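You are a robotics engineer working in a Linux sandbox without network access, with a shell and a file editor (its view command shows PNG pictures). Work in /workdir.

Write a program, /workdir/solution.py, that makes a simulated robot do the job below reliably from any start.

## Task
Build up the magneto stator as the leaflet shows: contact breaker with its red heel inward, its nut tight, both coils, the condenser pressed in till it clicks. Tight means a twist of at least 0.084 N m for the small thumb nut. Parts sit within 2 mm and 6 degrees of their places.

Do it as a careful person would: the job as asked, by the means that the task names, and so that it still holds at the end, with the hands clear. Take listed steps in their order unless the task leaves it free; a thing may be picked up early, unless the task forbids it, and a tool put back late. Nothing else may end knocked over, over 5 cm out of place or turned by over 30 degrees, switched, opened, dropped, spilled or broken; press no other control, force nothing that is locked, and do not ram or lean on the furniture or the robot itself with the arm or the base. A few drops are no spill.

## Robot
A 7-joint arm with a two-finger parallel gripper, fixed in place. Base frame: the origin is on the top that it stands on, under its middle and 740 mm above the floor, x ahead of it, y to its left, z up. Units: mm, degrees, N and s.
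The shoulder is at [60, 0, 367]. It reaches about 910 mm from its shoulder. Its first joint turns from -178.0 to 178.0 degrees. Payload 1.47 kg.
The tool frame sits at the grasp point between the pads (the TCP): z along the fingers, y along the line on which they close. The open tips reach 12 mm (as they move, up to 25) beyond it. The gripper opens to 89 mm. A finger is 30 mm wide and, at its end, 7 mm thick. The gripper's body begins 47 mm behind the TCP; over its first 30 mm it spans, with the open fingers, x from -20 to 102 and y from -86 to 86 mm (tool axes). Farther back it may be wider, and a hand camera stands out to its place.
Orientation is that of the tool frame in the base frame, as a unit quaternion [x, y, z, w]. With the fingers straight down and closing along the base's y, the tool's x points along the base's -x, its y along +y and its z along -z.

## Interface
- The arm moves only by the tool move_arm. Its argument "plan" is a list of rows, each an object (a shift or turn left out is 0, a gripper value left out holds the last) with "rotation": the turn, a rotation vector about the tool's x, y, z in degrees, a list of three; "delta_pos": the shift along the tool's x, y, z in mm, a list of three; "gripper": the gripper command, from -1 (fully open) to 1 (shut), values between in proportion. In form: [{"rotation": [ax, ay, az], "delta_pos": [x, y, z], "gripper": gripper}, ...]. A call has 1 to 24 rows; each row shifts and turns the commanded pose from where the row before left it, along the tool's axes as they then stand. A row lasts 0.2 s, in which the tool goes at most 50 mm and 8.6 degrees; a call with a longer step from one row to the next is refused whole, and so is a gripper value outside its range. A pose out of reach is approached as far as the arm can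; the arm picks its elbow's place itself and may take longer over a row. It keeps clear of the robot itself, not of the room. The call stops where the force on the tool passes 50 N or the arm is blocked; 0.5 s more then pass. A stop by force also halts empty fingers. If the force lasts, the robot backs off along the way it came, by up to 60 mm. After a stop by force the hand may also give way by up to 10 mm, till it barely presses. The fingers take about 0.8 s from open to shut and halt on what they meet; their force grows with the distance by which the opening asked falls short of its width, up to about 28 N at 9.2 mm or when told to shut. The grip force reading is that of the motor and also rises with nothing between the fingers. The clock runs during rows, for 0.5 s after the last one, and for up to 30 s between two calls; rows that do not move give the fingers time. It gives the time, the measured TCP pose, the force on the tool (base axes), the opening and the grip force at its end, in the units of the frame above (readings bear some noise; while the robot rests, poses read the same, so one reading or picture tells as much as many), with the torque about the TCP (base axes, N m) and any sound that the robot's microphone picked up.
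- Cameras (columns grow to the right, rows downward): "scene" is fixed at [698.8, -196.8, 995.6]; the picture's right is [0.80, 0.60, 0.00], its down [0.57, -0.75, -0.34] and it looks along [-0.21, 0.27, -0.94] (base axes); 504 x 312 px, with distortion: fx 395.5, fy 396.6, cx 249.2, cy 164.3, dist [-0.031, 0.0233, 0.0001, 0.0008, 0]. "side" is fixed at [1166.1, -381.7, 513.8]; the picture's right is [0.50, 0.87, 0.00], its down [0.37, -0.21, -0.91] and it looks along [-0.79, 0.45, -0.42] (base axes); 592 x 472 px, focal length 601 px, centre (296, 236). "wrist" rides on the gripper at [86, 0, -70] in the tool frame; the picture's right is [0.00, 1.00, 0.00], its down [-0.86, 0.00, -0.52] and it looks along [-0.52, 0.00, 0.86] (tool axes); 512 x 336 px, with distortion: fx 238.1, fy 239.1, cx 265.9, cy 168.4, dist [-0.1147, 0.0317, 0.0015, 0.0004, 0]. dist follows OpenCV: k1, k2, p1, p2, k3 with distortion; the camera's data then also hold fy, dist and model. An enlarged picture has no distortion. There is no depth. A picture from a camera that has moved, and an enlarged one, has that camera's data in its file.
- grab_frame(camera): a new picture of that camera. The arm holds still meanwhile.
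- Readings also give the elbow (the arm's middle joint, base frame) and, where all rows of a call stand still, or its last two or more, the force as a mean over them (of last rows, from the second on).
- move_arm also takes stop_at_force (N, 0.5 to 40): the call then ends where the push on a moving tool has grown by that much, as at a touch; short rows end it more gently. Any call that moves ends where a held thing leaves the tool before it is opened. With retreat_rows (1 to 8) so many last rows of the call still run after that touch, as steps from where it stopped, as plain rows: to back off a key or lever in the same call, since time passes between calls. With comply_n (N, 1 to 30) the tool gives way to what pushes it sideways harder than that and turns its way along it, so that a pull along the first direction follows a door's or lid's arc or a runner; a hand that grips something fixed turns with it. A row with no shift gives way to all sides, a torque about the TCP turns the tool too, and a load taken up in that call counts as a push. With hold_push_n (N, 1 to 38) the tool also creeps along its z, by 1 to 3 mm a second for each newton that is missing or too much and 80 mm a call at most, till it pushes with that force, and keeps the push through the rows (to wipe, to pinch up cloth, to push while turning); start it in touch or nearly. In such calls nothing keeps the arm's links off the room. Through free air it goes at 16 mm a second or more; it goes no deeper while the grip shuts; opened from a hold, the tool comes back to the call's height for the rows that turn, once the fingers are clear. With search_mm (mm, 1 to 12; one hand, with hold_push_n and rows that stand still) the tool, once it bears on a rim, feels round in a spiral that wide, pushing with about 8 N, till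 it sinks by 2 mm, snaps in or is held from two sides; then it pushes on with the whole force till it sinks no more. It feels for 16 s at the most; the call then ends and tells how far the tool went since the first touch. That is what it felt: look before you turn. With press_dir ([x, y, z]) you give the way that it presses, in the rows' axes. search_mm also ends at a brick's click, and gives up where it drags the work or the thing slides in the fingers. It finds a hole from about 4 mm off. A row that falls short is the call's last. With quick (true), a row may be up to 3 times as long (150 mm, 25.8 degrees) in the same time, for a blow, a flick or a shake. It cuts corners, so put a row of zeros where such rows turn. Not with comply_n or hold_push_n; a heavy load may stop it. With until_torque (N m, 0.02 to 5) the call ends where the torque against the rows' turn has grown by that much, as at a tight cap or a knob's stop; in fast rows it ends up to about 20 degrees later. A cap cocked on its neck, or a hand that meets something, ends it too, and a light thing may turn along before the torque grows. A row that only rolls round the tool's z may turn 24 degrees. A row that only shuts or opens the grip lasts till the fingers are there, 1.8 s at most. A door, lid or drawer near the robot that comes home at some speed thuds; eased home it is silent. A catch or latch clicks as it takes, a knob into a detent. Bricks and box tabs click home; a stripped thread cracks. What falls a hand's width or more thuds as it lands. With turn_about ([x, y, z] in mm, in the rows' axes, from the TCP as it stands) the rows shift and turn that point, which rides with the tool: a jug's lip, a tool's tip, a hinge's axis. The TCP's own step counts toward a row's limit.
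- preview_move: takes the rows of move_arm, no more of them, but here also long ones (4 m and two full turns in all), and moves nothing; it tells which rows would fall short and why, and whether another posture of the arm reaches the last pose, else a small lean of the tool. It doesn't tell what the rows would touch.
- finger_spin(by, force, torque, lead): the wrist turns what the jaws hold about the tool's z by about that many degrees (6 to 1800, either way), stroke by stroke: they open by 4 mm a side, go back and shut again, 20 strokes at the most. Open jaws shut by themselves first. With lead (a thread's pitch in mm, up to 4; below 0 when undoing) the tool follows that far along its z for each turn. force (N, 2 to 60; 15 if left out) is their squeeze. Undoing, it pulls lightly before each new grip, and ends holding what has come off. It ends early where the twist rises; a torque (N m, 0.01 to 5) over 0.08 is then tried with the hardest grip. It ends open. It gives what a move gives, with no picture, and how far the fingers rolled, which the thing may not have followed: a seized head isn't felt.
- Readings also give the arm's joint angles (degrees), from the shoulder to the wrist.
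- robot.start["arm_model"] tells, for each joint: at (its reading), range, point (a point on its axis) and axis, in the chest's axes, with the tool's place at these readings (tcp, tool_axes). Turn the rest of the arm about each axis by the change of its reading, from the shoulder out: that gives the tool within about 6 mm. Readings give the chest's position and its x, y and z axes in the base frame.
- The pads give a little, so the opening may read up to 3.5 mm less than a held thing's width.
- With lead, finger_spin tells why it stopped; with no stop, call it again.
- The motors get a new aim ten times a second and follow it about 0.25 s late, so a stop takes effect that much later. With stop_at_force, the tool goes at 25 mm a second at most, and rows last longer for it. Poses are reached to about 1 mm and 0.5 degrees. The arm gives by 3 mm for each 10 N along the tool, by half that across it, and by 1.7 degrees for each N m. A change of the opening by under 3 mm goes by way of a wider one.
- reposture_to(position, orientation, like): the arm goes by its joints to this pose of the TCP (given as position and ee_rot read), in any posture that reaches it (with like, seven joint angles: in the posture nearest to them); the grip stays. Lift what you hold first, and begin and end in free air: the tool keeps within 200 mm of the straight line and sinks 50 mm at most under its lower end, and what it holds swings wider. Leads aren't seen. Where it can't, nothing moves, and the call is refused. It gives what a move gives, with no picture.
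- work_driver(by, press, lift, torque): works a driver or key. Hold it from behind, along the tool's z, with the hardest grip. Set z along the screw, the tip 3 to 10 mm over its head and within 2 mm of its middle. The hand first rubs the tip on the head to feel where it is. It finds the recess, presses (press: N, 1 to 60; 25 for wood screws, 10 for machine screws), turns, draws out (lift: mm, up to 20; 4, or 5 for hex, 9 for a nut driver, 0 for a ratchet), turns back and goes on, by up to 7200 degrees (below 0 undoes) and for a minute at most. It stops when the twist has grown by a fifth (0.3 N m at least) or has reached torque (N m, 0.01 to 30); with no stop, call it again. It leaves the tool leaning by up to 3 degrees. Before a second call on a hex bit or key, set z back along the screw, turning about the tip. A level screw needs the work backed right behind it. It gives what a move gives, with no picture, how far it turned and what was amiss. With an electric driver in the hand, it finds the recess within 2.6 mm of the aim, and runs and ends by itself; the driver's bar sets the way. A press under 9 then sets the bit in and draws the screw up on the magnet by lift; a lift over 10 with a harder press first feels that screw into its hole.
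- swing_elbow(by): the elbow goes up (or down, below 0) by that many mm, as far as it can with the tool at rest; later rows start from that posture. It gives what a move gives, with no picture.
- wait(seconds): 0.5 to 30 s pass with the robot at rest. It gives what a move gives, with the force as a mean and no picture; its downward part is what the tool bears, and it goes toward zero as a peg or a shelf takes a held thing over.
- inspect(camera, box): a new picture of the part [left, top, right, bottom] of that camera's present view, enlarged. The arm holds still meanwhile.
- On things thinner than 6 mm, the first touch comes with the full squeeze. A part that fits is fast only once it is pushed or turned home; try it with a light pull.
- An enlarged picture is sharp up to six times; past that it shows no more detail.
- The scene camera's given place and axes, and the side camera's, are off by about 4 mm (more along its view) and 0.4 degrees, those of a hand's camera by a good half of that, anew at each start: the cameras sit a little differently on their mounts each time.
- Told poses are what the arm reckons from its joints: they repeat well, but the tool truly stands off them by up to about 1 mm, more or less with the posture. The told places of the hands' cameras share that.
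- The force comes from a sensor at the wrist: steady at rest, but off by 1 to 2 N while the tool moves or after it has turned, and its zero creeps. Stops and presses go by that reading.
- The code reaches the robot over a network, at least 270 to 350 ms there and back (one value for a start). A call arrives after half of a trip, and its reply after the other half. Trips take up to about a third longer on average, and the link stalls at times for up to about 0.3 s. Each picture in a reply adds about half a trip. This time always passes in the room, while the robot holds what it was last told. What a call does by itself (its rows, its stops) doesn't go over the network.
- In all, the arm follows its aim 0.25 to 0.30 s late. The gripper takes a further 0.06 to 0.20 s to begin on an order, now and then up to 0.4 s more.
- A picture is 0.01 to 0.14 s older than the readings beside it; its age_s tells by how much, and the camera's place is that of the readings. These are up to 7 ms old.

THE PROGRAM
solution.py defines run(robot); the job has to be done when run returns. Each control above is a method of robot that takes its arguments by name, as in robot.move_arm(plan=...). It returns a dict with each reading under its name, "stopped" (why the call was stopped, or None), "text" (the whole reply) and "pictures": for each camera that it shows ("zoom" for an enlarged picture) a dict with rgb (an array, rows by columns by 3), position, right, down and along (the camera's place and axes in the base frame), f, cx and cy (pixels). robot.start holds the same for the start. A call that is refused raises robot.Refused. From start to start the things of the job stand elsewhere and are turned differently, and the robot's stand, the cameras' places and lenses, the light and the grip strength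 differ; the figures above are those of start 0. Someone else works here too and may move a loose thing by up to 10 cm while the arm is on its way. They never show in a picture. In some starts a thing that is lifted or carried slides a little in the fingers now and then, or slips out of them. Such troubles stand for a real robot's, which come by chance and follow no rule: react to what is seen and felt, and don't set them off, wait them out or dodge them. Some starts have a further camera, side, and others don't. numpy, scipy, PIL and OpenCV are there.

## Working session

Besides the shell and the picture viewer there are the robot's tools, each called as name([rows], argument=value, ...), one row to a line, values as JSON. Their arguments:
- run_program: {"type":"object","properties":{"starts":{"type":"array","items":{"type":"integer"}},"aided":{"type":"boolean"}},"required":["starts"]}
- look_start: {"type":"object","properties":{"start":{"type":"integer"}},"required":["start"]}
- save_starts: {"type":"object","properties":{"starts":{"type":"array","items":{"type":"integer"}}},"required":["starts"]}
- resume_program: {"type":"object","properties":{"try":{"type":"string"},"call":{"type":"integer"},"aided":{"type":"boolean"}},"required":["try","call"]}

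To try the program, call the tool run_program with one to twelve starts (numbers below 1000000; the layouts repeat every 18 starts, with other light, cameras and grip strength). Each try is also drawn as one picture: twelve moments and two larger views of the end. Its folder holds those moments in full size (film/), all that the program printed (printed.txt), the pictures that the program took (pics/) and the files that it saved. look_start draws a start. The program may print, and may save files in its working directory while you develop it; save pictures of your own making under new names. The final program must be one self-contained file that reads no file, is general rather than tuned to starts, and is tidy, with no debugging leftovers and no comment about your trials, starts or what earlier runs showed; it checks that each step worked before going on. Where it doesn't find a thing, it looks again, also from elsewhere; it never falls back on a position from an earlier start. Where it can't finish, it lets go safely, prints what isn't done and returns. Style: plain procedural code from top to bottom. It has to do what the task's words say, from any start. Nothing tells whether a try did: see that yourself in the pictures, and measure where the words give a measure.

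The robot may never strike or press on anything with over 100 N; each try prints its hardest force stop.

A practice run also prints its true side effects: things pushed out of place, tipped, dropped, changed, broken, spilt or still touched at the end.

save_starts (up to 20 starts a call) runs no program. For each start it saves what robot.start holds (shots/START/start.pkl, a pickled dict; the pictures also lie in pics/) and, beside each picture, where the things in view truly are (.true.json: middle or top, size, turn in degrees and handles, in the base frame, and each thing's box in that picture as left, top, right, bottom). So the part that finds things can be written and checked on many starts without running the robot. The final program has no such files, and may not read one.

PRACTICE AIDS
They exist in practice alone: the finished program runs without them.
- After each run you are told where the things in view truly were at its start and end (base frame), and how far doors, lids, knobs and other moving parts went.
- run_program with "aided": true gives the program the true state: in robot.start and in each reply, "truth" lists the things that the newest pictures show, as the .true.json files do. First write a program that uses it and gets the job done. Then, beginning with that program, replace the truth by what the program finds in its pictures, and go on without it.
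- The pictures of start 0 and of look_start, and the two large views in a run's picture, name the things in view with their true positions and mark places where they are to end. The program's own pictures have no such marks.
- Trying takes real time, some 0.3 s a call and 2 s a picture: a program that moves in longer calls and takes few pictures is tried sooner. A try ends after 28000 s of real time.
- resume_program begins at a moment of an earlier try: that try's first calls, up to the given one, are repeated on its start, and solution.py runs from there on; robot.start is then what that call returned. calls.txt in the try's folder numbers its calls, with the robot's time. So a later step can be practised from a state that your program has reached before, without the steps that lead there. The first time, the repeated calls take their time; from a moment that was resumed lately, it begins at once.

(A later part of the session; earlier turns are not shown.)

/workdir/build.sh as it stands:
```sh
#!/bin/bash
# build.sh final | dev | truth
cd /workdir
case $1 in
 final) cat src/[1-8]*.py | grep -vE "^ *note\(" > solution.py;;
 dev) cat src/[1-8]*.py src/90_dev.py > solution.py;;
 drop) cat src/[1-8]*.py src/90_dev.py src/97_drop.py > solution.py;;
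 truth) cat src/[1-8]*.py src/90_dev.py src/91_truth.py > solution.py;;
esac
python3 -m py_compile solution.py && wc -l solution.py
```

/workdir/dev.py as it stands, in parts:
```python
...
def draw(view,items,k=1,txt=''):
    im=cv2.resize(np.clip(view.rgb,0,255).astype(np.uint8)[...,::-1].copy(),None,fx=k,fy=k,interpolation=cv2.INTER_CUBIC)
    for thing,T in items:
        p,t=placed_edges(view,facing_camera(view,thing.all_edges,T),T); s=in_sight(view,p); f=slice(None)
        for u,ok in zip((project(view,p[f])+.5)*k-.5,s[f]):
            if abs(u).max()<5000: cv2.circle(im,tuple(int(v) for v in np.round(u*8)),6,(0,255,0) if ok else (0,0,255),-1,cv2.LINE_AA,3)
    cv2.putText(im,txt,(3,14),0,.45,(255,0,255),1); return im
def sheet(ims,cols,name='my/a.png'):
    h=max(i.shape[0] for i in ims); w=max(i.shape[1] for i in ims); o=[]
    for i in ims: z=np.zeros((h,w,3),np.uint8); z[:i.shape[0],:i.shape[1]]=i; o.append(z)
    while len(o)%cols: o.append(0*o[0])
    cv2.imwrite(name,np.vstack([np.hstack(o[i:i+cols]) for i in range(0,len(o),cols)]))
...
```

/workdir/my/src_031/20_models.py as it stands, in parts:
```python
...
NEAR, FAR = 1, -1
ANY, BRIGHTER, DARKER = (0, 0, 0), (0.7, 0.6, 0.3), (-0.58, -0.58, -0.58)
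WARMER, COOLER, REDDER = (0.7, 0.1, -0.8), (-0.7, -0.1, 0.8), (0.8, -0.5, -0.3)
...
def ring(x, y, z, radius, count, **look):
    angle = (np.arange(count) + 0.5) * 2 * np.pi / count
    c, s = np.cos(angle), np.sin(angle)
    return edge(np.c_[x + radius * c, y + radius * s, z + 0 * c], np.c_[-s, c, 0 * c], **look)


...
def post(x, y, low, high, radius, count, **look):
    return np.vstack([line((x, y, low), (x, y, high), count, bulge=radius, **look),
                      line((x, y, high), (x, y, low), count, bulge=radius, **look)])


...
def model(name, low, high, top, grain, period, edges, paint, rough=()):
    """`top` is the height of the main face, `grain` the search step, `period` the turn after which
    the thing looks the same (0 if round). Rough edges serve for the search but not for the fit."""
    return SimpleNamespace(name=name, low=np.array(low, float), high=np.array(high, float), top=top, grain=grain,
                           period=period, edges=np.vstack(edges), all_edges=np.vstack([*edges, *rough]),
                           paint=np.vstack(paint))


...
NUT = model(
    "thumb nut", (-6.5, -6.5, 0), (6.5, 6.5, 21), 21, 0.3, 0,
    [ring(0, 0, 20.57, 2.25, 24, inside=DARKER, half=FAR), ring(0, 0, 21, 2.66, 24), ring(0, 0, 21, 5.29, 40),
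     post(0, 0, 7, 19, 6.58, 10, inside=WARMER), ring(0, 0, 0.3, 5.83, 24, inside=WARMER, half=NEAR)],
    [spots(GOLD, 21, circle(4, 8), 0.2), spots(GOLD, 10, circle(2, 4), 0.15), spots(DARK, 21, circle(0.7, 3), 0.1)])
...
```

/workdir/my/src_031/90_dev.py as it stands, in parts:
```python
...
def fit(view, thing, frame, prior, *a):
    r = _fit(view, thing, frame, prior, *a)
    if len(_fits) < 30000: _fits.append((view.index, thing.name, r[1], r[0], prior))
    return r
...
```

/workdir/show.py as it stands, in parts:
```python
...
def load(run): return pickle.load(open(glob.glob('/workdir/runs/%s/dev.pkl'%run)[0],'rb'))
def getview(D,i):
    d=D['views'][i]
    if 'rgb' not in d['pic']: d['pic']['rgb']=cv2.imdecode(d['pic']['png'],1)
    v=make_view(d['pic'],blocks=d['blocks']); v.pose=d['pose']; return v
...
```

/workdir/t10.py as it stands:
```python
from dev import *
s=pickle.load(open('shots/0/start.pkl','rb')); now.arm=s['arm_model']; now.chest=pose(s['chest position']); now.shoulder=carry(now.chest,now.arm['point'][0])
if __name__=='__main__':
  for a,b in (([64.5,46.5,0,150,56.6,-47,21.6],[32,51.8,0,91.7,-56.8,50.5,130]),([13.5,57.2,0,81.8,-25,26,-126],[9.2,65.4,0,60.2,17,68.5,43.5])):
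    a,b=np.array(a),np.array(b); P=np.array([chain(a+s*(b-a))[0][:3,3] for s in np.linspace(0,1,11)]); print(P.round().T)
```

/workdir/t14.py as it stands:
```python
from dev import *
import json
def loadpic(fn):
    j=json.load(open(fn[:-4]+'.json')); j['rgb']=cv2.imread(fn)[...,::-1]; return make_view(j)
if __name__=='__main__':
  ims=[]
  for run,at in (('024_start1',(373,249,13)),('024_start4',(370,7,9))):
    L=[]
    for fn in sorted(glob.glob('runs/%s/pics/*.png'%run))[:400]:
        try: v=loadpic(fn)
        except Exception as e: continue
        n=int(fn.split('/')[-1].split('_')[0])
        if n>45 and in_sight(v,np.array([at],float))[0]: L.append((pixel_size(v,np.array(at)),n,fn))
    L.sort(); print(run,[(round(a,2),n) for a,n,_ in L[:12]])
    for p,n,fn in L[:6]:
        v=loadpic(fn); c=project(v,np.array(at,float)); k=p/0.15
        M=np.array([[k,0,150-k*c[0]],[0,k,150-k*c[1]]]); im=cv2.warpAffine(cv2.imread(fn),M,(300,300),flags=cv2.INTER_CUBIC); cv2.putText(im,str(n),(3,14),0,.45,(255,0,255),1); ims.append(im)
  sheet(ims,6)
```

```bash
cd /workdir; grep -E "\] (drag|examine|IS|grip ign|TROUBLE)" runs/024_start10/dev.txt | grep -A30 -m1 -B4 "drag" | cut -c1-170 | head -24; echo; grep -E "\] (drag|examine|IS|grip ign|TROUBLE)" runs/024_start6/dev.txt | grep -A12 -m1 -B4 "drag" | cut -c1-170; grep -A9 -m1 "\] drag" runs/024_start6/dev.txt | cut -c1-150
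```

```text
[v181] IS ignition coil ([391.0, 154.0, 12.0], 162.0, 41) False
[v221] examine ignition coil 0 0.53 [ 392.    154.12    0.2    -0.     -0.   -107.87]
[v222] IS ignition coil ([391.0, 154.0, 12.0], 162.0, 41) [389.14 155.05  10.2 ]
[v222] grip ignition coil 270.38 (15, True, 0, 32, array([  20.,   26.,    0.,  143.,  -97.,    9., -136.]))
[v222] drag ignition coil 21.26 (array([   0.  ,   -3.  ,   44.5 ,   27.96, -177.82,   -0.  ]), array([ 0., 26.]))
[v229] examine ignition coil 0 0.52 [ 391.78  154.01    0.11   -0.     -0.   -107.78]
[v230] IS ignition coil ([391.0, 154.0, 12.0], 162.0, 41) [388.92 154.93  10.11]
[v230] grip ignition coil 282.63 (15, True, 0, 32, array([  20.,   26.,    0.,  143.,  -98.,    9., -136.]))
[v230] drag ignition coil 22.01 (array([ -0.  ,  -3.  ,  44.5 , 177.84,  27.82,   0.  ]), array([ 0., 26.]))
[v235] examine ignition coil 2 0.53 [398.92 151.78  -0.14   0.     0.   163.11]
[v236] IS ignition coil ([391.0, 154.0, 12.0], 162.0, 40) [398.92 151.78  12.86]
[v236] grip ignition coil 3.00 (0, False, 62, 45.5, array([  26.,   26.,    0.,  149.,    0.,    5., -137.]))
[v236] TROUBLE something is in the way of gripping the ignition coil
[v243] examine ignition coil 0 0.87 [ 394.91  154.43    0.11   -0.     -0.   -106.32]
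[v244] IS ignition coil ([393.0, 155.0, 10.0], 163.0, 0) [392.03 155.28  10.11]
[v244] grip ignition coil inf False
[v244] drag ignition coil 16.03 (array([   0.  ,   -3.  ,   44.5 ,   70.8 , -165.49,   -0.  ]), array([-13.  ,  22.52]))
[v249] examine ignition coil 0 0.87 [ 382.79  176.73    0.02   -0.     -0.   -106.26]
[v250] IS ignition coil ([381.0, 177.0, 10.0], 163.0, 0) [379.91 177.57  10.02]
[v250] grip ignition coil 62.98 (11, True, 0, 26, array([ 28.,  28.,   0., 138.,  10.,  24., -55.]))
[v265] TROUBLE dev drop
[v272] examine lighting coil 1 0.75 [626.87 207.27  16.93   0.     0.   -75.37]
[v273] IS lighting coil ([628.0, 206.0, 33.0], 116.0, 90) [626.87 207.27  29.93]
[v278] examine lighting coil 1 0.70 [617.59 219.76  19.73   0.     0.    90.81]

[v124] TROUBLE dev drop
[v131] examine ignition coil 0 0.88 [437.04  62.15   0.09   0.     0.   -75.13]
[v132] IS ignition coil ([434.0, 62.0, 10.0], -165.0, 180) [434.14  61.38  10.09]
[v132] grip ignition coil 329.49 (16, True, 0, 32, array([  14.,   29.,    0.,  156.,   11.,  -20., -102.]))
[v132] drag ignition coil 80.73 (array([   0.  ,   -3.  ,   44.5 ,   23.69, -178.43,   -0.  ]), array([ 13.  , -22.52]))
[v137] examine ignition coil 0 0.88 [442.84  49.19   0.06   0.     0.   -75.06]
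[v138] IS ignition coil ([440.0, 49.0, 10.0], -165.0, 180) [439.94  48.41  10.06]
[v138] grip ignition coil 451.07 (19, True, 0, 32, array([  9.,  27.,   0., 141.,  97.,  13., 169.]))
[v138] drag ignition coil 77.60 (array([ -0.  ,  -3.  ,  44.5 , 109.5 , 142.86,   0.  ]), array([-22.52, -13.  ]))
[v143] examine ignition coil 0 0.87 [421.84  36.21  -0.02   0.     0.   -75.02]
[v144] IS ignition coil ([419.0, 36.0, 10.0], -165.0, 180) [418.94  35.44   9.98]
[v144] grip ignition coil 45.27 (28, True, 0, 32, array([  -6.,   31.,    0.,  133.,   40.,   39., -148.]))
[v159] TROUBLE dev drop
[v170] examine lighting coil 0 0.64 [491.03  68.79  31.22   0.     0.   -78.98]
[v171] IS lighting coil ([488.0, 69.0, 42.0], -169.0, 0) [488.09  68.22  41.22]
[v132] drag ignition coil 80.73 (array([   0.  ,   -3.  ,   44.5 ,   23.69, -178.43,   -0.  ]), array([ 13.  , -22.52]))
  > move_a3 t849 p[437.2, 62.3, 124.8] F[0.2, 0.3, 0.3] Tz0.01 op0.0/19  
  > repost t851 p[434.2, 60.9, 122.4] F[0.4, 0.3, 0.3] Tz0.01 op0.0/18  
  > wait t852 p[434.3, 61.0, 122.5] F[0.4, 0.4, 0.3] Tz0.0 op0.0/19  
  > move_a9 t856 p[434.7, 61.6, 50.5] F[-0.5, -0.4, 0.0] Tz0.0 op0.0/19  
  > move_a10 t858 p[434.4, 61.2, 44.2] F[-0.1, -0.1, 0.6] Tz0.0 op0.0/18 stopped in row 9: the force on the tool changed by as much as was asked; the 
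  > move_a13 t862 p[446.7, 39.3, 44.3] F[-1.1, 1.5, 3.6] Tz-0.01 op0.0/22  
  > move_a8 t864 p[447.2, 39.2, 120.3] F[0.6, -0.5, 0.3] Tz-0.01 op0.0/18  
  > move_a3 t866 p[447.3, 39.1, 120.1] F[0.1, -0.2, 0.4] Tz-0.02 op60.5/0  
  > repost t870 p[436.8, 62.6, 220.1] F[0.1, 0.0, -0.1] Tz-0.02 op60.5/0  
```

```bash
cd /workdir; grep -hoE "TROUBLE the [a-z ]+ (has slipped|is not in the f)" runs/01[1-9]*/dev.txt runs/02[59]*/dev.txt runs/03*/dev.txt 2>/dev/null | sort | uniq -c; echo; grep -hE "\] examine" runs/02[59]*/dev.txt runs/03*/dev.txt | cut -d']' -f2- | cut -c1-100; export OMP_NUM_THREADS=1; python3 mc.py 0 18
```

```text
      4 TROUBLE the condenser has slipped
      2 TROUBLE the ignition coil has slipped
      2 TROUBLE the ignition coil is not in the f
      2 TROUBLE the lighting coil has slipped
      1 TROUBLE the part has slipped
      5 TROUBLE the thumb nut has slipped
      1 TROUBLE the thumb nut is not in the f

 examine thumb nut 1 0.68 [358.14 266.41  -0.01   0.     0.   -27.32]
 examine thumb nut 1 0.70 [360.54 270.91  -0.03   0.     0.   -27.34]
 examine thumb nut 1 0.79 [263.48 291.67  23.69 -17.18 -21.22 -44.38]
 examine thumb nut 1 0.77 [255.68 304.87  19.99   0.     0.   121.65]
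 examine thumb nut 0 0.77 [204.98 273.43  20.05   0.     0.     9.49]
 examine ignition coil 0 0.41 [124.36 128.1    0.04   0.     0.     2.53]
 examine ignition coil 0 0.41 [124.45 127.9    0.01   0.     0.     2.66]
 examine ignition coil 0 0.42 [124.43 127.98   0.05   0.     0.     2.61]
 examine ignition coil 0 0.40 [124.38 128.1   -0.03   0.     0.     2.61]
 examine ignition coil 0 0.42 [124.41 128.01  -0.01   0.     0.     2.66]
 examine ignition coil 0 0.78 [645.59 112.26  19.85  -0.    -0.   -95.22]
 examine condenser 0 0.68 [378.3  606.72  19.9    0.     0.     4.28]
 examine lighting coil 0 0.74 [614.04 177.97  19.9    0.     0.    90.62]
 examine thumb nut 1 0.71 [ 380.12  159.25    0.03   -0.     -0.   -101.44]
 examine thumb nut 0 0.76 [290.97 117.61  19.93   0.     0.     0.63]
 examine condenser 0 0.78 [633.82  77.84  19.79   0.     0.    -2.24]
 examine ignition coil 0 0.86 [141.39 220.32   0.08   0.     0.    81.99]
 examine ignition coil 0 0.85 [184.92 214.56   0.01   0.     0.    80.18]
 examine lighting coil 0 0.72 [ 599.29 -509.72   19.78    0.      0.     93.09]
 examine lighting coil 0 0.62 [729.21 282.74  20.04   0.     0.   105.9 ]
 examine condenser 0 0.56 [722.79 229.69  17.1    0.     0.    -9.46]
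 examine ignition coil 0 0.88 [ 154.41  243.66   19.95   -0.     -0.   -157.04]
 examine ignition coil 0 0.87 [ 154.42  243.65   19.92   -0.     -0.   -157.09]
 examine ignition coil 0 0.87 [ 154.35  243.84   19.9    -0.     -0.   -157.09]
 examine thumb nut 0 0.84 [320.73 220.96  19.99   0.     0.    -4.01]
 examine thumb nut 1 0.78 [348.97 227.28  19.95   0.     0.   151.88]
 examine thumb nut 0 0.76 [358.4  162.07  20.     0.     0.     1.23]
 examine condenser 0 0.78 [655.05 188.68  19.84   0.     0.    -4.32]
 examine lighting coil 0 0.82 [768.07 121.48  19.96   0.     0.   169.14]
 examine condenser 0 0.84 [240.74 215.92  19.72   0.     0.     0.91]
 examine thumb nut 0 0.83 [ 93.4  334.69  20.04   0.     0.     4.62]
 examine condenser 0 0.81 [615.84 241.3   19.71   0.     0.    13.54]
 examine ignition coil 0 0.78 [ 202.89   25.88   20.23   -0.     -0.   -167.78]
 examine condenser 0 0.78 [636.78  62.5   19.76   0.     0.     0.21]
 examine ignition coil 0 0.89 [ 88.88 282.57   0.04   0.     0.    77.05]
 examine condenser 0 0.80 [663.63  87.1   19.71   0.     0.    -1.54]
```

```bash
cd /workdir; ./build.sh drop
```

```text
1685 solution.py
```

run_program(starts=[1,4,13,8,16,2], aided=true)

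```text
start 1: the program ran to its end; ended at 1076 s after 618 calls; force stops 0; side effects: none; picture: runs/032_start1/film.png
truly, at the start (base frame, mm): stator plate middle [453.0, 218.0, 26.0], turned 8.0 degrees; ignition coil middle [192.0, 194.0, 30.0], turned 67.0 degrees; lighting coil middle [709.0, 238.0, 30.0], turned 12.0 degrees; contact breaker middle [287.0, 218.0, 32.0], turned 25.0 degrees; small thumb nut middle [267.0, 287.0, 31.0], turned 17.0 degrees; condenser middle [692.0, 321.0, 34.0], turned -23.0 degrees; stator leaflet middle [533.0, 512.0, 133.0], turned -10.0 degrees; stator parts board middle [245.0, 239.0, 14.0], turned 17.0 degrees; stator fittings board middle [690.0, 257.0, 10.0], turned 5.0 degrees
truly, at the end (base frame, mm): stator plate middle [453.0, 218.0, 26.0], turned 8.0 degrees; ignition coil middle [426.0, 214.0, 42.0], turned -172.0 degrees; lighting coil middle [481.0, 223.0, 42.0], turned 8.0 degrees; contact breaker middle [457.0, 192.0, 36.0], turned 8.0 degrees; small thumb nut middle [465.0, 189.0, 52.0], turned 39.0 degrees; condenser middle [448.0, 251.0, 45.0], turned 89.0 degrees; stator fittings board middle [690.0, 257.0, 10.0], turned 5.0 degrees; stator parts board middle [245.0, 239.0, 14.0], turned 17.0 degrees; stator leaflet middle [533.0, 512.0, 133.0], turned -10.0 degrees

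start 4: the program ran to its end; ended at 1315 s after 756 calls; force stops 0; side effects: none; picture: runs/032_start4/film.png
truly, at the start (base frame, mm): stator plate middle [517.0, 103.0, 26.0], turned -76.0 degrees; ignition coil middle [269.0, 117.0, 30.0], turned 148.0 degrees; lighting coil middle [722.0, 91.0, 30.0], turned -5.0 degrees; contact breaker middle [297.0, 44.0, 32.0], turned -12.0 degrees; small thumb nut middle [322.0, 112.0, 31.0], turned -20.0 degrees; condenser middle [628.0, 18.0, 34.0], turned 131.0 degrees
truly, at the end (base frame, mm): stator plate middle [517.0, 103.0, 26.0], turned -75.0 degrees; ignition coil middle [510.0, 130.0, 42.0], turned 105.0 degrees; lighting coil middle [524.0, 75.0, 42.0], turned -75.0 degrees; contact breaker middle [491.0, 96.0, 36.0], turned -76.0 degrees; small thumb nut middle [489.0, 87.0, 56.0], turned 73.0 degrees; condenser middle [549.0, 111.0, 45.0], turned -116.0 degrees; stator fittings board middle [708.0, 90.0, 10.0], turned 3.0 degrees; stator leaflet middle [431.0, 327.0, 133.0], turned 0.0 degrees; stator parts board middle [276.0, 87.0, 14.0], turned -20.0 degrees

start 13: the program ran to its end; ended at 1195 s after 680 calls; force stops 0; side effects: none; picture: runs/032_start13/film.png
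truly, at the start (base frame, mm): stator plate middle [474.0, -97.0, 26.0], turned 97.0 degrees; ignition coil middle [205.0, 93.0, 30.0], turned 103.0 degrees; lighting coil middle [648.0, 41.0, 30.0], turned -84.0 degrees; contact breaker middle [277.0, 37.0, 32.0], turned 17.0 degrees; small thumb nut middle [266.0, 108.0, 31.0], turned 9.0 degrees; condenser middle [586.0, 105.0, 34.0], turned -13.0 degrees; stator fittings board middle [669.0, 54.0, 10.0], turned -4.0 degrees; stator parts board middle [237.0, 63.0, 14.0], turned 9.0 degrees; stator leaflet middle [475.0, 310.0, 133.0], turned -9.0 degrees
truly, at the end (base frame, mm): stator plate middle [474.0, -97.0, 26.0], turned 97.0 degrees; ignition coil middle [478.0, -124.0, 42.0], turned -83.0 degrees; lighting coil middle [471.0, -69.0, 42.0], turned 97.0 degrees; contact breaker middle [501.0, -93.0, 36.0], turned 96.0 degrees; small thumb nut middle [504.0, -85.0, 56.0], turned 86.0 degrees; condenser middle [442.0, -100.0, 45.0], turned 29.0 degrees; stator fittings board middle [669.0, 54.0, 10.0], turned -4.0 degrees; stator parts board middle [237.0, 63.0, 14.0], turned 9.0 degrees; stator leaflet middle [475.0, 310.0, 133.0], turned -9.0 degrees

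start 8: the program ran to its end; ended at 975 s after 564 calls; force stops 0; side effects: none; picture: runs/032_start8/film.png
truly, at the start (base frame, mm): stator plate middle [212.0, 444.0, 26.0], turned 30.0 degrees; ignition coil middle [13.0, 267.0, 30.0], turned 8.0 degrees; lighting coil middle [444.0, 590.0, 30.0], turned 171.0 degrees; contact breaker middle [141.0, 280.0, 32.0], turned 49.0 degrees; small thumb nut middle [94.0, 335.0, 31.0], turned 41.0 degrees; condenser middle [423.0, 677.0, 34.0], turned 117.0 degrees; stator leaflet middle [72.0, 595.0, 133.0], turned 49.0 degrees; stator parts board middle [94.0, 282.0, 14.0], turned 41.0 degrees; stator fittings board middle [380.0, 599.0, 10.0], turned 46.0 degrees
truly, at the end (base frame, mm): stator plate middle [212.0, 444.0, 26.0], turned 30.0 degrees; ignition coil middle [188.0, 430.0, 42.0], turned -149.0 degrees; lighting coil middle [236.0, 458.0, 42.0], turned 30.0 degrees; contact breaker middle [226.0, 421.0, 36.0], turned 29.0 degrees; small thumb nut middle [235.0, 421.0, 56.0], turned 74.0 degrees; condenser middle [195.0, 472.0, 45.0], turned 76.0 degrees; stator leaflet middle [72.0, 595.0, 133.0], turned 49.0 degrees; stator fittings board middle [380.0, 599.0, 10.0], turned 46.0 degrees; stator parts board middle [94.0, 282.0, 14.0], turned 41.0 degrees

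start 16: the program ran to its end; ended at 1322 s after 727 calls; force stops 0; side effects: none; picture: runs/032_start16/film.png
truly, at the start (base frame, mm): stator plate middle [456.0, -250.0, 26.0], turned 128.0 degrees; ignition coil middle [274.0, -55.0, 30.0], turned 52.0 degrees; lighting coil middle [605.0, -516.0, 30.0], turned 8.0 degrees; contact breaker middle [252.0, -184.0, 32.0], turned -47.0 degrees; small thumb nut middle [311.0, -142.0, 31.0], turned -55.0 degrees; condenser middle [508.0, -447.0, 34.0], turned -112.0 degrees; stator parts board middle [259.0, -137.0, 14.0], turned -55.0 degrees; stator fittings board middle [584.0, -435.0, 10.0], turned -38.0 degrees; stator leaflet middle [665.0, -159.0, 133.0], turned -38.0 degrees
truly, at the end (base frame, mm): stator plate middle [456.0, -250.0, 26.0], turned 127.0 degrees; ignition coil middle [473.0, -272.0, 42.0], turned -52.0 degrees; lighting coil middle [439.0, -227.0, 42.0], turned 127.0 degrees; contact breaker middle [477.0, -233.0, 36.0], turned 127.0 degrees; small thumb nut middle [476.0, -224.0, 52.0], turned -42.0 degrees; condenser middle [430.0, -270.0, 45.0], turned -65.0 degrees; stator leaflet middle [665.0, -159.0, 133.0], turned -38.0 degrees; stator parts board middle [259.0, -137.0, 14.0], turned -55.0 degrees; stator fittings board middle [584.0, -435.0, 10.0], turned -38.0 degrees

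start 2: the program ran to its end; ended at 1307 s after 707 calls; force stops 0; side effects: none; picture: runs/032_start2/film.png
truly, at the start (base frame, mm): stator plate middle [452.0, 175.0, 26.0], turned 112.0 degrees; ignition coil middle [153.0, 247.0, 30.0], turned 113.0 degrees; lighting coil middle [711.0, 306.0, 30.0], turned -3.0 degrees; contact breaker middle [242.0, 213.0, 32.0], turned 2.0 degrees; small thumb nut middle [250.0, 285.0, 31.0], turned -6.0 degrees; condenser middle [671.0, 225.0, 34.0], turned 1.0 degrees; stator leaflet middle [505.0, 516.0, 133.0], turned -9.0 degrees; stator parts board middle [211.0, 249.0, 14.0], turned -6.0 degrees
truly, at the end (base frame, mm): stator plate middle [452.0, 176.0, 26.0], turned 112.0 degrees; ignition coil middle [463.0, 150.0, 42.0], turned -68.0 degrees; lighting coil middle [442.0, 202.0, 42.0], turned 112.0 degrees; contact breaker middle [477.0, 186.0, 36.0], turned 112.0 degrees; small thumb nut middle [478.0, 195.0, 56.0], turned 135.0 degrees; condenser middle [422.0, 163.0, 45.0], turned -60.0 degrees; stator parts board middle [211.0, 249.0, 14.0], turned -6.0 degrees; stator fittings board middle [676.0, 260.0, 10.0], turned -3.0 degrees; stator leaflet middle [505.0, 516.0, 133.0], turned -9.0 degrees
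```

```bash
cd /workdir; for s in 1 4 13 8 16 2; do echo "== $s: $(grep -E 'TROUBLE' runs/032_start$s/dev.txt | grep -v 'dev drop' | cut -d']' -f2 | cut -c10-70 | tr '\n' ';') $(grep -c '\] drag' runs/032_start$s/dev.txt) drags; $(grep -E '\] on thumb' runs/032_start$s/dev.txt | cut -d']' -f2-3)"; grep -E "\] (examine|IS)" runs/032_start$s/dev.txt | cut -d' ' -f2- | sed -E 's/ +/ /g' | awk '/^examine/{printf "%s %s r%s q%s ", $2,$3,$(3+($2!="condenser")),$(4+($2!="condenser"))} /^IS/{match($0,/\([^)]*\)/); print substr($0,RSTART,RLENGTH)}' | cut -c1-90; done
```

```text
== 1: the thumb nut has slipped out of the fingers;the thumb nut has slipped out of the fingers; 0 drags;  on thumb nut [0.4  0.03 1.71] 0.91 False
contact breaker r0 q0.88 ([333.0, 134.0, 5.0], -9.0, 0)
thumb nut r1 q0.72 ([366.0, 283.0, 7.0], 178.0, 90)
thumb nut r1 q0.81 ([250.0, 288.0, 27.0], -166.0, 90)
thumb nut r1 q0.81 ([266.0, 311.0, 27.0], 40.0, 90)
thumb nut r1 q0.75 ([244.0, 353.0, 7.0], -164.0, 90)
thumb nut r0 q0.74 ([214.0, 345.0, 11.0], 157.0, 180)
condenser 1 r1 q0.65 ([541.0, 223.0, 9.0], -21.0, 90)
condenser 1 r1 q0.71 ([633.0, 206.0, 29.0], -175.0, 90)
condenser 0 r0 q0.80 ([634.0, 207.0, 34.0], -134.0, 0)
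ignition coil r1 q0.72 ([265.0, 172.0, 33.0], 102.0, 90)
ignition coil r0 q0.88 ([200.0, 277.0, 30.0], 137.0, 0)
lighting coil r0 q0.87 ([558.0, 249.0, 10.0], -19.0, 0)
== 4:  5 drags;  on thumb nut [0.08 0.03 3.88] 0.23 False
contact breaker r0 q0.80 ([368.0, 110.0, 25.0], -137.0, 0)
thumb nut r0 q0.77 ([322.0, 112.0, 31.0], -20.0, 0)
thumb nut r1 q0.71 ([442.0, 118.0, 7.0], 175.0, 90)
thumb nut r1 q0.76 ([347.0, 108.0, 26.0], 39.0, 90)
thumb nut r0 q0.75 ([645.0, 87.0, 31.0], -77.0, 0)
condenser 0 r0 q0.79 ([664.0, 101.0, 34.0], 133.0, 0)
condenser 1 r1 q0.64 ([600.0, 36.0, 9.0], 174.0, 90)
condenser 1 r1 q0.64 ([599.0, 36.0, 9.0], 174.0, 90)
condenser 1 r1 q0.63 ([599.0, 36.0, 9.0], 174.0, 90)
condenser 1 r1 q0.64 ([599.0, 35.0, 9.0], 174.0, 90)
condenser 1 r1 q0.64 ([599.0, 34.0, 9.0], 175.0, 90)
condenser 1 r1 q0.66 ([595.0, 34.0, 9.0], 175.0, 90)
condenser 1 r1 q0.71 ([349.0, 106.0, 29.0], 38.0, 90)
condenser 1 r1 q0.70 ([348.0, 108.0, 29.0], 40.0, 90)
condenser 0 r0 q0.79 ([640.0, 133.0, 34.0], 96.0, 0)
ignition coil r0 q0.83 ([403.0, 213.0, 10.0], -80.0, 0)
lighting coil r0 q0.80 ([649.0, 80.0, 30.0], -58.0, 0)
== 13: the ignition coil is not in the fingers; 0 drags;  on thumb nut [0.03 0.06 4.38] 0.24 False
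contact breaker r1 q0.93 ([396.0, -64.0, 5.0], 172.0, 180)
contact breaker r1 q0.88 ([725.0, 5.0, 25.0], 55.0, 180)
contact breaker r4 q0.65 ([726.0, 5.0, 35.0], -159.0, 90)
contact breaker r4 q0.65 ([730.0, 50.0, 35.0], 171.0, 90)
contact breaker r0 q0.88 ([724.0, 8.0, 25.0], -64.0, 0)
thumb nut r0 q0.78 ([296.0, 63.0, 31.0], 155.0, 0)
condenser 1 r1 q0.72 ([527.0, 5.0, 9.0], -44.0, 90)
condenser 1 r1 q0.71 ([611.0, 103.0, 29.0], -4.0, 90)
condenser 0 r0 q0.81 ([613.0, 104.0, 34.0], 66.0, 0)
ignition coil r0 q0.82 ([611.0, 103.0, 30.0], 86.0, 0)
ignition coil r0 q0.85 ([577.0, 39.0, 30.0], -8.0, 180)
lighting coil r0 q0.88 ([457.0, 29.0, 10.0], 107.0, 180)
== 8: the thumb nut has slipped out of the fingers; 0 drags;  on thumb nut [-0.66 -0.52  3.94] 0.13 False
contact breaker r4 q0.67 ([164.0, 373.0, 15.0], -80.0, 90)
contact breaker r4 q0.69 ([337.0, 557.0, 35.0], -144.0, 90)
contact breaker r0 q0.88 ([367.0, 526.0, 25.0], -15.0, 0)
thumb nut r1 q0.74 ([247.0, 313.0, 7.0], 1.0, 90)
thumb nut r1 q0.74 ([247.0, 318.0, 7.0], 1.0, 90)
thumb nut r1 q0.77 ([373.0, 527.0, 27.0], -134.0, 90)
thumb nut r0 q0.76 ([369.0, 525.0, 31.0], -136.0, 0)
condenser 0 r0 q0.79 ([373.0, 619.0, 34.0], 110.0, 0)
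ignition coil r0 q0.87 ([26.0, 292.0, 30.0], -1.0, 0)
lighting coil r0 q0.88 ([486.0, 532.0, 10.0], -11.0, 180)
== 16: the thumb nut sits badly in the fingers;the thumb nut sits badly in the fingers; 4 drags;  on thumb nut [-0.39  0.75  2.09] 0.14 False
contact breaker r4 q0.60 ([410.0, -195.0, 15.0], 142.0, 90)
contact breaker r4 q0.66 ([564.0, -359.0, 35.0], 104.0, 90)
contact breaker r0 q0.83 ([535.0, -394.0, 25.0], -68.0, 0)
thumb nut r0 q0.70 ([376.0, -125.0, 11.0], -89.0, 180)
thumb nut r0 q0.71 ([564.0, -362.0, 31.0], -107.0, 180)
thumb nut r0 q0.73 ([565.0, -362.0, 31.0], -83.0, 180)
condenser 1 r1 q0.65 ([415.0, -400.0, 9.0], -67.0, 90)
condenser 0 r0 q0.76 ([507.0, -432.0, 34.0], -112.0, 0)
ignition coil r0 q0.85 ([395.0, -180.0, 10.0], -52.0, 0)
ignition coil r0 q0.84 ([383.0, -202.0, 10.0], -52.0, 0)
ignition coil r0 q0.83 ([373.0, -217.0, 10.0], -47.0, 0)
ignition coil r0 q0.83 ([349.0, -218.0, 10.0], -47.0, 0)
ignition coil r0 q0.82 ([357.0, -230.0, 10.0], -46.0, 0)
lighting coil r0 q0.79 ([508.0, -417.0, 30.0], 73.0, 0)
== 2: the fingers have missed the contact breaker;the fingers have missed the contact breaker;the fingers have missed the contact breaker;the fingers have missed the contact breaker;the thumb nut has slipped out of the fingers;the thumb nut has slipped out of the fingers; 0 drags;  on thumb nut [0.08 0.17 4.42] 0.41 False
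contact breaker r0 q0.92 ([359.0, 199.0, 5.0], 42.0, 0)
contact breaker r0 q0.90 ([365.0, 191.0, 5.0], 51.0, 0)
contact breaker r0 q0.91 ([367.0, 184.0, 5.0], 63.0, 0)
contact breaker r0 q0.91 ([371.0, 177.0, 5.0], 84.0, 0)
contact breaker r0 q0.87 ([379.0, 175.0, 5.0], 112.0, 0)
contact breaker r0 q0.89 ([613.0, 217.0, 25.0], 117.0, 0)
thumb nut r1 q0.78 ([278.0, 249.0, 27.0], 179.0, 90)
thumb nut r1 q0.66 ([266.0, 538.0, 7.0], 81.0, 90)
thumb nut r1 q0.72 ([266.0, 538.0, 7.0], 81.0, 90)
thumb nut r1 q0.80 ([273.0, 287.0, 27.0], -127.0, 90)
thumb nut r0 q0.80 ([276.0, 288.0, 31.0], -163.0, 0)
condenser 1 r1 q0.65 ([640.0, 85.0, 9.0], 51.0, 90)
condenser 0 r0 q0.82 ([643.0, 214.0, 34.0], -36.0, 0)
ignition coil r0 q0.88 ([276.0, 288.0, 31.0], 115.0, 2)
lighting coil r0 q0.86 ([535.0, 188.0, 10.0], 173.0, 180)
```

```bash
cd /workdir; cat pics.py; cat show.py | head -30; grep -nE "\] (IS|examine|held|spot|height) (thumb|light)" runs/032_start16/dev.txt | cut -c1-110 | head -40;  grep -nE "\] (IS|examine|held|spot|height) (light)" runs/032_start8/dev.txt | cut -c1-110 | head -40
```

```text
# pics.py RUN:n ... -> my/a.png
import sys,glob,cv2
from dev import sheet
ims=[]
for a in sys.argv[1:]:
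    if ':' in a: r,a=a.split(':')
    im=cv2.imread(glob.glob('runs/%s/pics/%03d_*.png'%(r,int(a)))[0]); cv2.putText(im,r[4:]+' '+a,(3,14),0,.45,(255,0,255),1); ims.append(im)
sheet(ims,3)
# show.py run fit-indices... : draws fits of a run
import sys
from dev import *
MOD={m.name:m for m in (PLATE,BREAKER,NUT,CONDENSER,IGNITION,LIGHTING,BOARD,LEAFLET)}
def load(run): return pickle.load(open(glob.glob('/workdir/runs/%s/dev.pkl'%run)[0],'rb'))
def getview(D,i):
    d=D['views'][i]
    if 'rgb' not in d['pic']: d['pic']['rgb']=cv2.imdecode(d['pic']['png'],1)
    v=make_view(d['pic'],blocks=d['blocks']); v.pose=d['pose']; return v
if __name__=='__main__':
    D=load(sys.argv[1]); ims=[]
    for a in sys.argv[2:]:
        if ':' in a: r,a=a.split(':'); D=load(r)
        if a[0]=='v': ims.append(draw(getview(D,int(a[1:])),[],1,a)); continue
        best={}
        for i,n,T,q,_ in D['fits']:
            if i==int(a) and q>=best.get(n,(0,))[0]: best[n]=(q,T)
        ims.append(draw(getview(D,int(a)),[(MOD[n],T) for n,(q,T) in best.items()],1,a+' '+' '.join('%s %.2f'%(n[:6],q) for n,(q,T) in best.items())))
    sheet(ims,3)
24:[v9] spot thumb nut 22 0.71 [ 311.69 -141.7    19.64    0.06   -0.02   -0.19]
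30:[v11] spot thumb nut 22 0.72 [ 311.72 -141.56   19.34    0.1     0.02    1.45]
214:[v68] spot thumb nut 25 0.64 [ 312.52 -141.37   19.31    0.08   -0.05   -1.11]
215:[v69] spot thumb nut 3 0.71 [ 312.35 -141.67   19.61   -0.09   -0.03   29.18]
221:[v70] held thumb nut 0.72 [ 0.37 -0.34 -0.05 -0.5  -0.03 -0.05]
223:[v71] held thumb nut 0.68 [ 0.21 -0.05 -0.38  0.2   0.08 -0.03]
248:[v78] examine thumb nut 0 0.70 [ 376.95 -124.62    0.11    0.      0.     -5.13]
251:[v79] IS thumb nut ([376.0, -125.0, 11.0], -89.0, 180) [ 376.95 -124.62   10.61]
259:[v80] held thumb nut 0.41 [ 0.16 -0.28  0.18 -0.18  0.34  0.  ]
295:[v101] examine thumb nut 0 0.71 [ 564.54 -361.8    20.13    0.      0.     -3.98]
298:[v102] IS thumb nut ([564.0, -362.0, 31.0], -107.0, 180) [ 564.54 -361.8    30.63]
304:[v103] held thumb nut 0.43 [0.08 0.07 0.11 0.25 0.59 0.02]
306:[v104] held thumb nut 0.44 [-0.12 -0.05  0.35  0.06  0.81 -0.  ]
309:[v105] held thumb nut 0.40 [ 0.25 -0.12  0.2  -0.09  0.06 -0.01]
345:[v126] examine thumb nut 0 0.73 [ 565.11 -362.24   20.12    0.      0.     -2.26]
348:[v127] IS thumb nut ([565.0, -362.0, 31.0], -83.0, 180) [ 565.11 -362.24   30.62]
354:[v128] held thumb nut 0.44 [ 0.04  0.13  0.07 -0.07  0.55 -0.02]
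356:[v129] held thumb nut 0.45 [-0.2  -0.27  0.56 -0.11  1.01 -0.01]
359:[v130] held thumb nut 0.46 [ 0.15  0.05  0.78  0.14  0.03 -0.01]
363:[v132] held thumb nut 0.43 [ 0.3   0.16 -0.54  0.06 -0.18 -0.01]
394:[v134] held thumb nut 0.45 [ 0.03 -0.43  0.65  0.17  0.24 -0.  ]
727:[v215] spot lighting coil 25 0.62 [ 602.54 -516.74   19.83   -0.04    0.03   98.31]
728:[v216] spot lighting coil 3 0.66 [ 602.36 -516.62   19.63   -0.01    0.06   98.47]
732:[v217] spot lighting coil 25 0.64 [ 602.33 -516.39   19.58   -0.01    0.01   98.37]
733:[v218] spot lighting coil 3 0.68 [ 602.17 -516.28   19.92    0.01   -0.01   98.5 ]
739:[v219] held lighting coil 0.95 [-0.25  0.38  0.12  0.07  0.15 -0.34]
741:[v220] held lighting coil 0.53 [-0.41  0.02 -0.63 -0.04  0.16 -0.02]
760:[v227] examine lighting coil 0 0.79 [ 507.97 -420.39   19.93    0.      0.    162.93]
763:[v228] IS lighting coil ([508.0, -417.0, 30.0], 73.0, 0) [ 508.85 -417.53   29.93]
771:[v229] held lighting coil 0.88 [ 0.25 -0.19 -0.05  0.38  0.23  0.09]
773:[v230] held lighting coil 0.81 [ 0.07 -0.06 -0.06  0.18 -0.08 -0.05]
776:[v231] held lighting coil 0.76 [-0.02  0.25 -0.28  0.18 -0.07  0.05]
780:[v233] held lighting coil 0.77 [-0.05 -0.21 -0.21  0.05  0.11  0.02]
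813:[v235] held lighting coil 0.60 [-0.03  0.26  0.51  0.12  0.11 -0.04]
818:[v237] height lighting coil 0.75 [-0.1   0.09  0.54  0.07  0.44 -0.38] [0.75, 0.75, 0.73, 0.51, 0.27, 0.26
370:[v95] spot lighting coil 22 0.14 [466.99 606.6   20.15   0.01  -0.   141.59]
562:[v136] spot lighting coil 25 0.79 [447.1  589.71  19.88   0.05   0.   -98.88]
563:[v137] spot lighting coil 3 0.82 [447.17 589.68  20.12   0.03   0.06 -98.91]
567:[v138] spot lighting coil 25 0.80 [446.86 589.87  19.87   0.07   0.02 -98.9 ]
568:[v139] spot lighting coil 3 0.81 [447.03 589.72  19.85   0.08   0.07 -98.92]
574:[v140] held lighting coil 0.93 [-0.12  0.48  0.09  0.37  0.15  0.06]
576:[v141] held lighting coil 0.84 [-0.2  -0.05  0.67  0.13 -0.08 -0.02]
595:[v148] examine lighting coil 0 0.88 [483.12 533.06   0.05   0.     0.    78.65]
598:[v149] IS lighting coil ([486.0, 532.0, 10.0], -11.0, 180) [486.06 532.46  10.05]
606:[v150] held lighting coil 0.94 [-0.01  0.03  0.14  0.44 -0.19  0.01]
608:[v151] held lighting coil 0.86 [ 0.04  0.38  0.03  0.03  0.03 -0.1 ]
611:[v152] held lighting coil 0.73 [-0.04 -0.1  -0.08 -0.19  0.01  0.32]
615:[v154] held lighting coil 0.68 [ 0.07 -0.15  0.32  0.16 -0.43  0.01]
646:[v156] held lighting coil 0.57 [ 0.06  0.08 -0.12 -0.24  0.4   0.12]
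651:[v158] height lighting coil 0.79 [ 0.23  0.14  0.44 -0.19 -0.27  0.02] [0.77, 0.79, 0.79, 0.45, 0.3, 0.3]
```

```bash
cd /workdir; python3 show.py 032_start8 v137 v140 v141 v147 v150 v151; cp my/a.png my/b.png; python3 show.py 032_start16 v69 v70 v71 v77 v80 v104 v76 v78 v134
```

```text
(no output)
```

View /workdir/my/b.png

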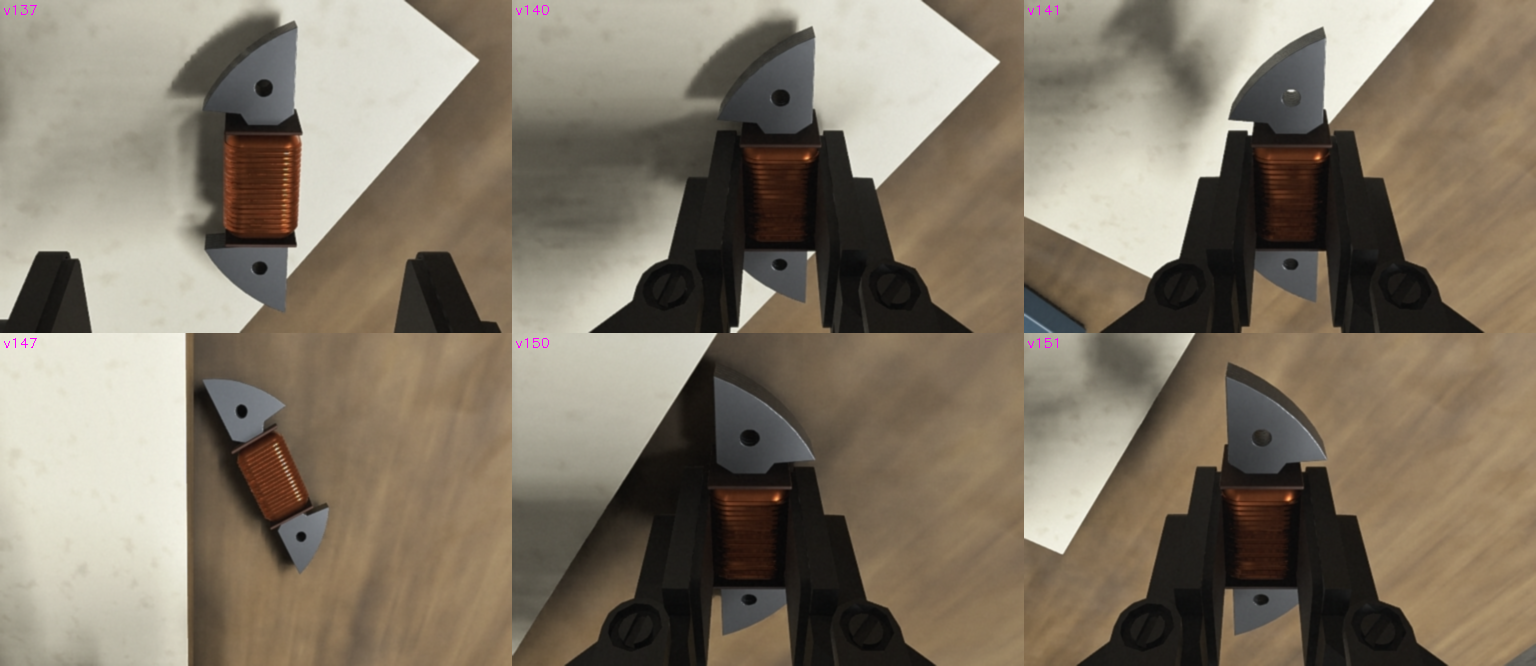

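View /workdir/my/a.png

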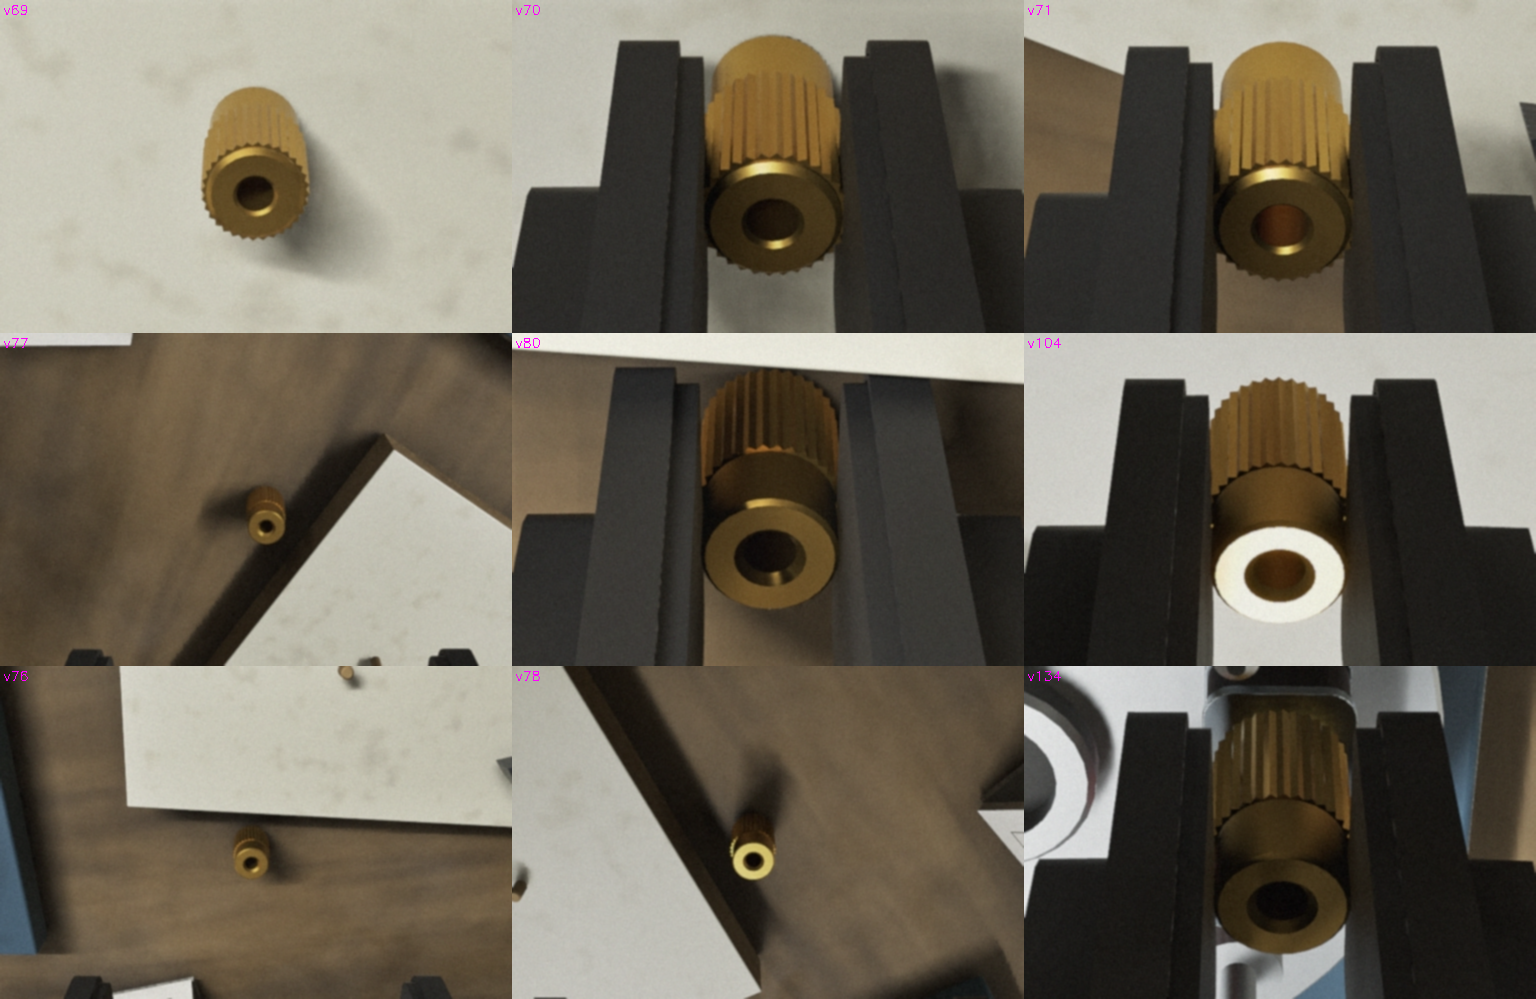

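```bash
cd /workdir; cat t15.py; cat > t22.py <<'E'
from t10 import *
from show import load,getview
D=load('032_start16')
# radii and heights of the inverted nut from in-hand views
def best(i):
    return max(((q,T) for j,n,T,q,_ in D['fits'] if j==i and n==NUT.name),key=lambda x:x[0])[1]
def M(top=5.6,bore=3.0,sh=14.2,foot=1.2):
    return model(NUT.name,NUT.low,NUT.high,21,0.3,0,[ring(0,0,21,bore,24,inside=DARKER),ring(0,0,21,top,40),ring(0,0,sh,5.83,24,half=NEAR),post(0,0,2,13.5,6.58,10,inside=WARMER),post(0,0,15,20,5.83,4,inside=WARMER),ring(0,0,foot,6.4,24,inside=WARMER,half=NEAR)],[NUT.paint])
I=(80,103,104,105,128,129,130,132,134); V={i:(getview(D,i),best(i)) for i in I}
def sc(**k):
    m=M(**k); o=[]
    for v,T in V.values():
        for _ in range(2): q,T2=fit(v,m,T,T,(1.5,1,.6,1.5,.7,1.5),.4)
        o.append(q)
    return round(np.mean(o),3)
for k,vals in dict(top=(5.4,5.5,5.6,5.7,5.8),bore=(2.8,2.9,3,3.1,3.2),sh=(13.4,13.8,14.2,14.6,15),foot=(.6,1,1.4,1.8,2.2)).items(): print(k,[(v,float(sc(**{k:v}))) for v in vals])
m=M(); sheet([draw(v,[(m,fit(v,m,T,T,(1.5,1,.6,1.5,.7,1.5),.4)[1])]) for v,T in (V[80],V[104],V[134])],3)
E
python3 t22.py
```

```text
from show import *
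from t14 import loadpic
import dev,sys
dev.note=lambda *a:print('   ',*a[2:]) if '-v' in sys.argv else None
from multiprocessing import Pool
C=[('021_start1',19,(382,202,15)),('021_start4',19,(440,72,12)),('021_start4',25,(647,86,32)),('024_start10',26,(213,163,32)),('024_start10',36,(613,254,32)),('024_start15',35,(618,106,35)),('024_start6',33,(721,4,35)),('024_start6',39,(720,4,35)),
   ('024_start0',26,(441,-9,14)),('024_start15',29,(360,57,25)),('024_start1',(69,79,80),(373,249,13)),('024_start4',(91,61,1039),(370,7,9))]
def views(run,v):
    if isinstance(v,int): D=load(run); return [getview(D,v+k) for k in (-2,-1,0)]
    return [loadpic(glob.glob('runs/%s/pics/%03d_*.png'%(run,n))[0]) for n in v]
def one(c):
    run,v,cen=c; V=views(run,v); t=time.process_time()
    q,rest,T=identify(V,BREAKER,flat_pose(cen[0]+6,cen[1]-5,0)); ims=[]
    for view in V:
        k=pixel_size(view,np.array(cen))/0.15; im=draw(view,[(rest,T)],k,''); m=(project(view,np.array(cen,float))*k).astype(int); ims.append(np.pad(im,((150,150),(150,150),(0,0)))[m[1]:m[1]+300,m[0]:m[0]+300])
    return c,q,[r is rest for r in BREAKER.rests].index(True),carry(T,(rest.low+rest.high)/2)-cen,yaw_of(T),tilt_of(T),time.process_time()-t,ims
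if __name__=='__main__':
    for r in BREAKER.rests[2:]: print(r.low,r.high,len(r.edges),r.width)
    I=[]
    for c,q,r,e,yaw,tilt,t,ims in Pool(2).map(one,C[-2:]): print(c[0],c[1],'rest',r,'q %.2f'%q,e,'yaw %.0f tilt %.0f %.1fs'%(yaw,tilt,t)); I+=ims
    sheet(I,6)
top [(5.4, 0.672), (5.5, 0.641), (5.6, 0.537), (5.7, 0.472), (5.8, 0.51)]
bore [(2.8, 0.481), (2.9, 0.462), (3, 0.537), (3.1, 0.509), (3.2, 0.527)]
sh [(13.4, 0.573), (13.8, 0.54), (14.2, 0.537), (14.6, 0.53), (15, 0.517)]
foot [(0.6, 0.541), (1, 0.538), (1.4, 0.534), (1.8, 0.509), (2.2, 0.494)]
```

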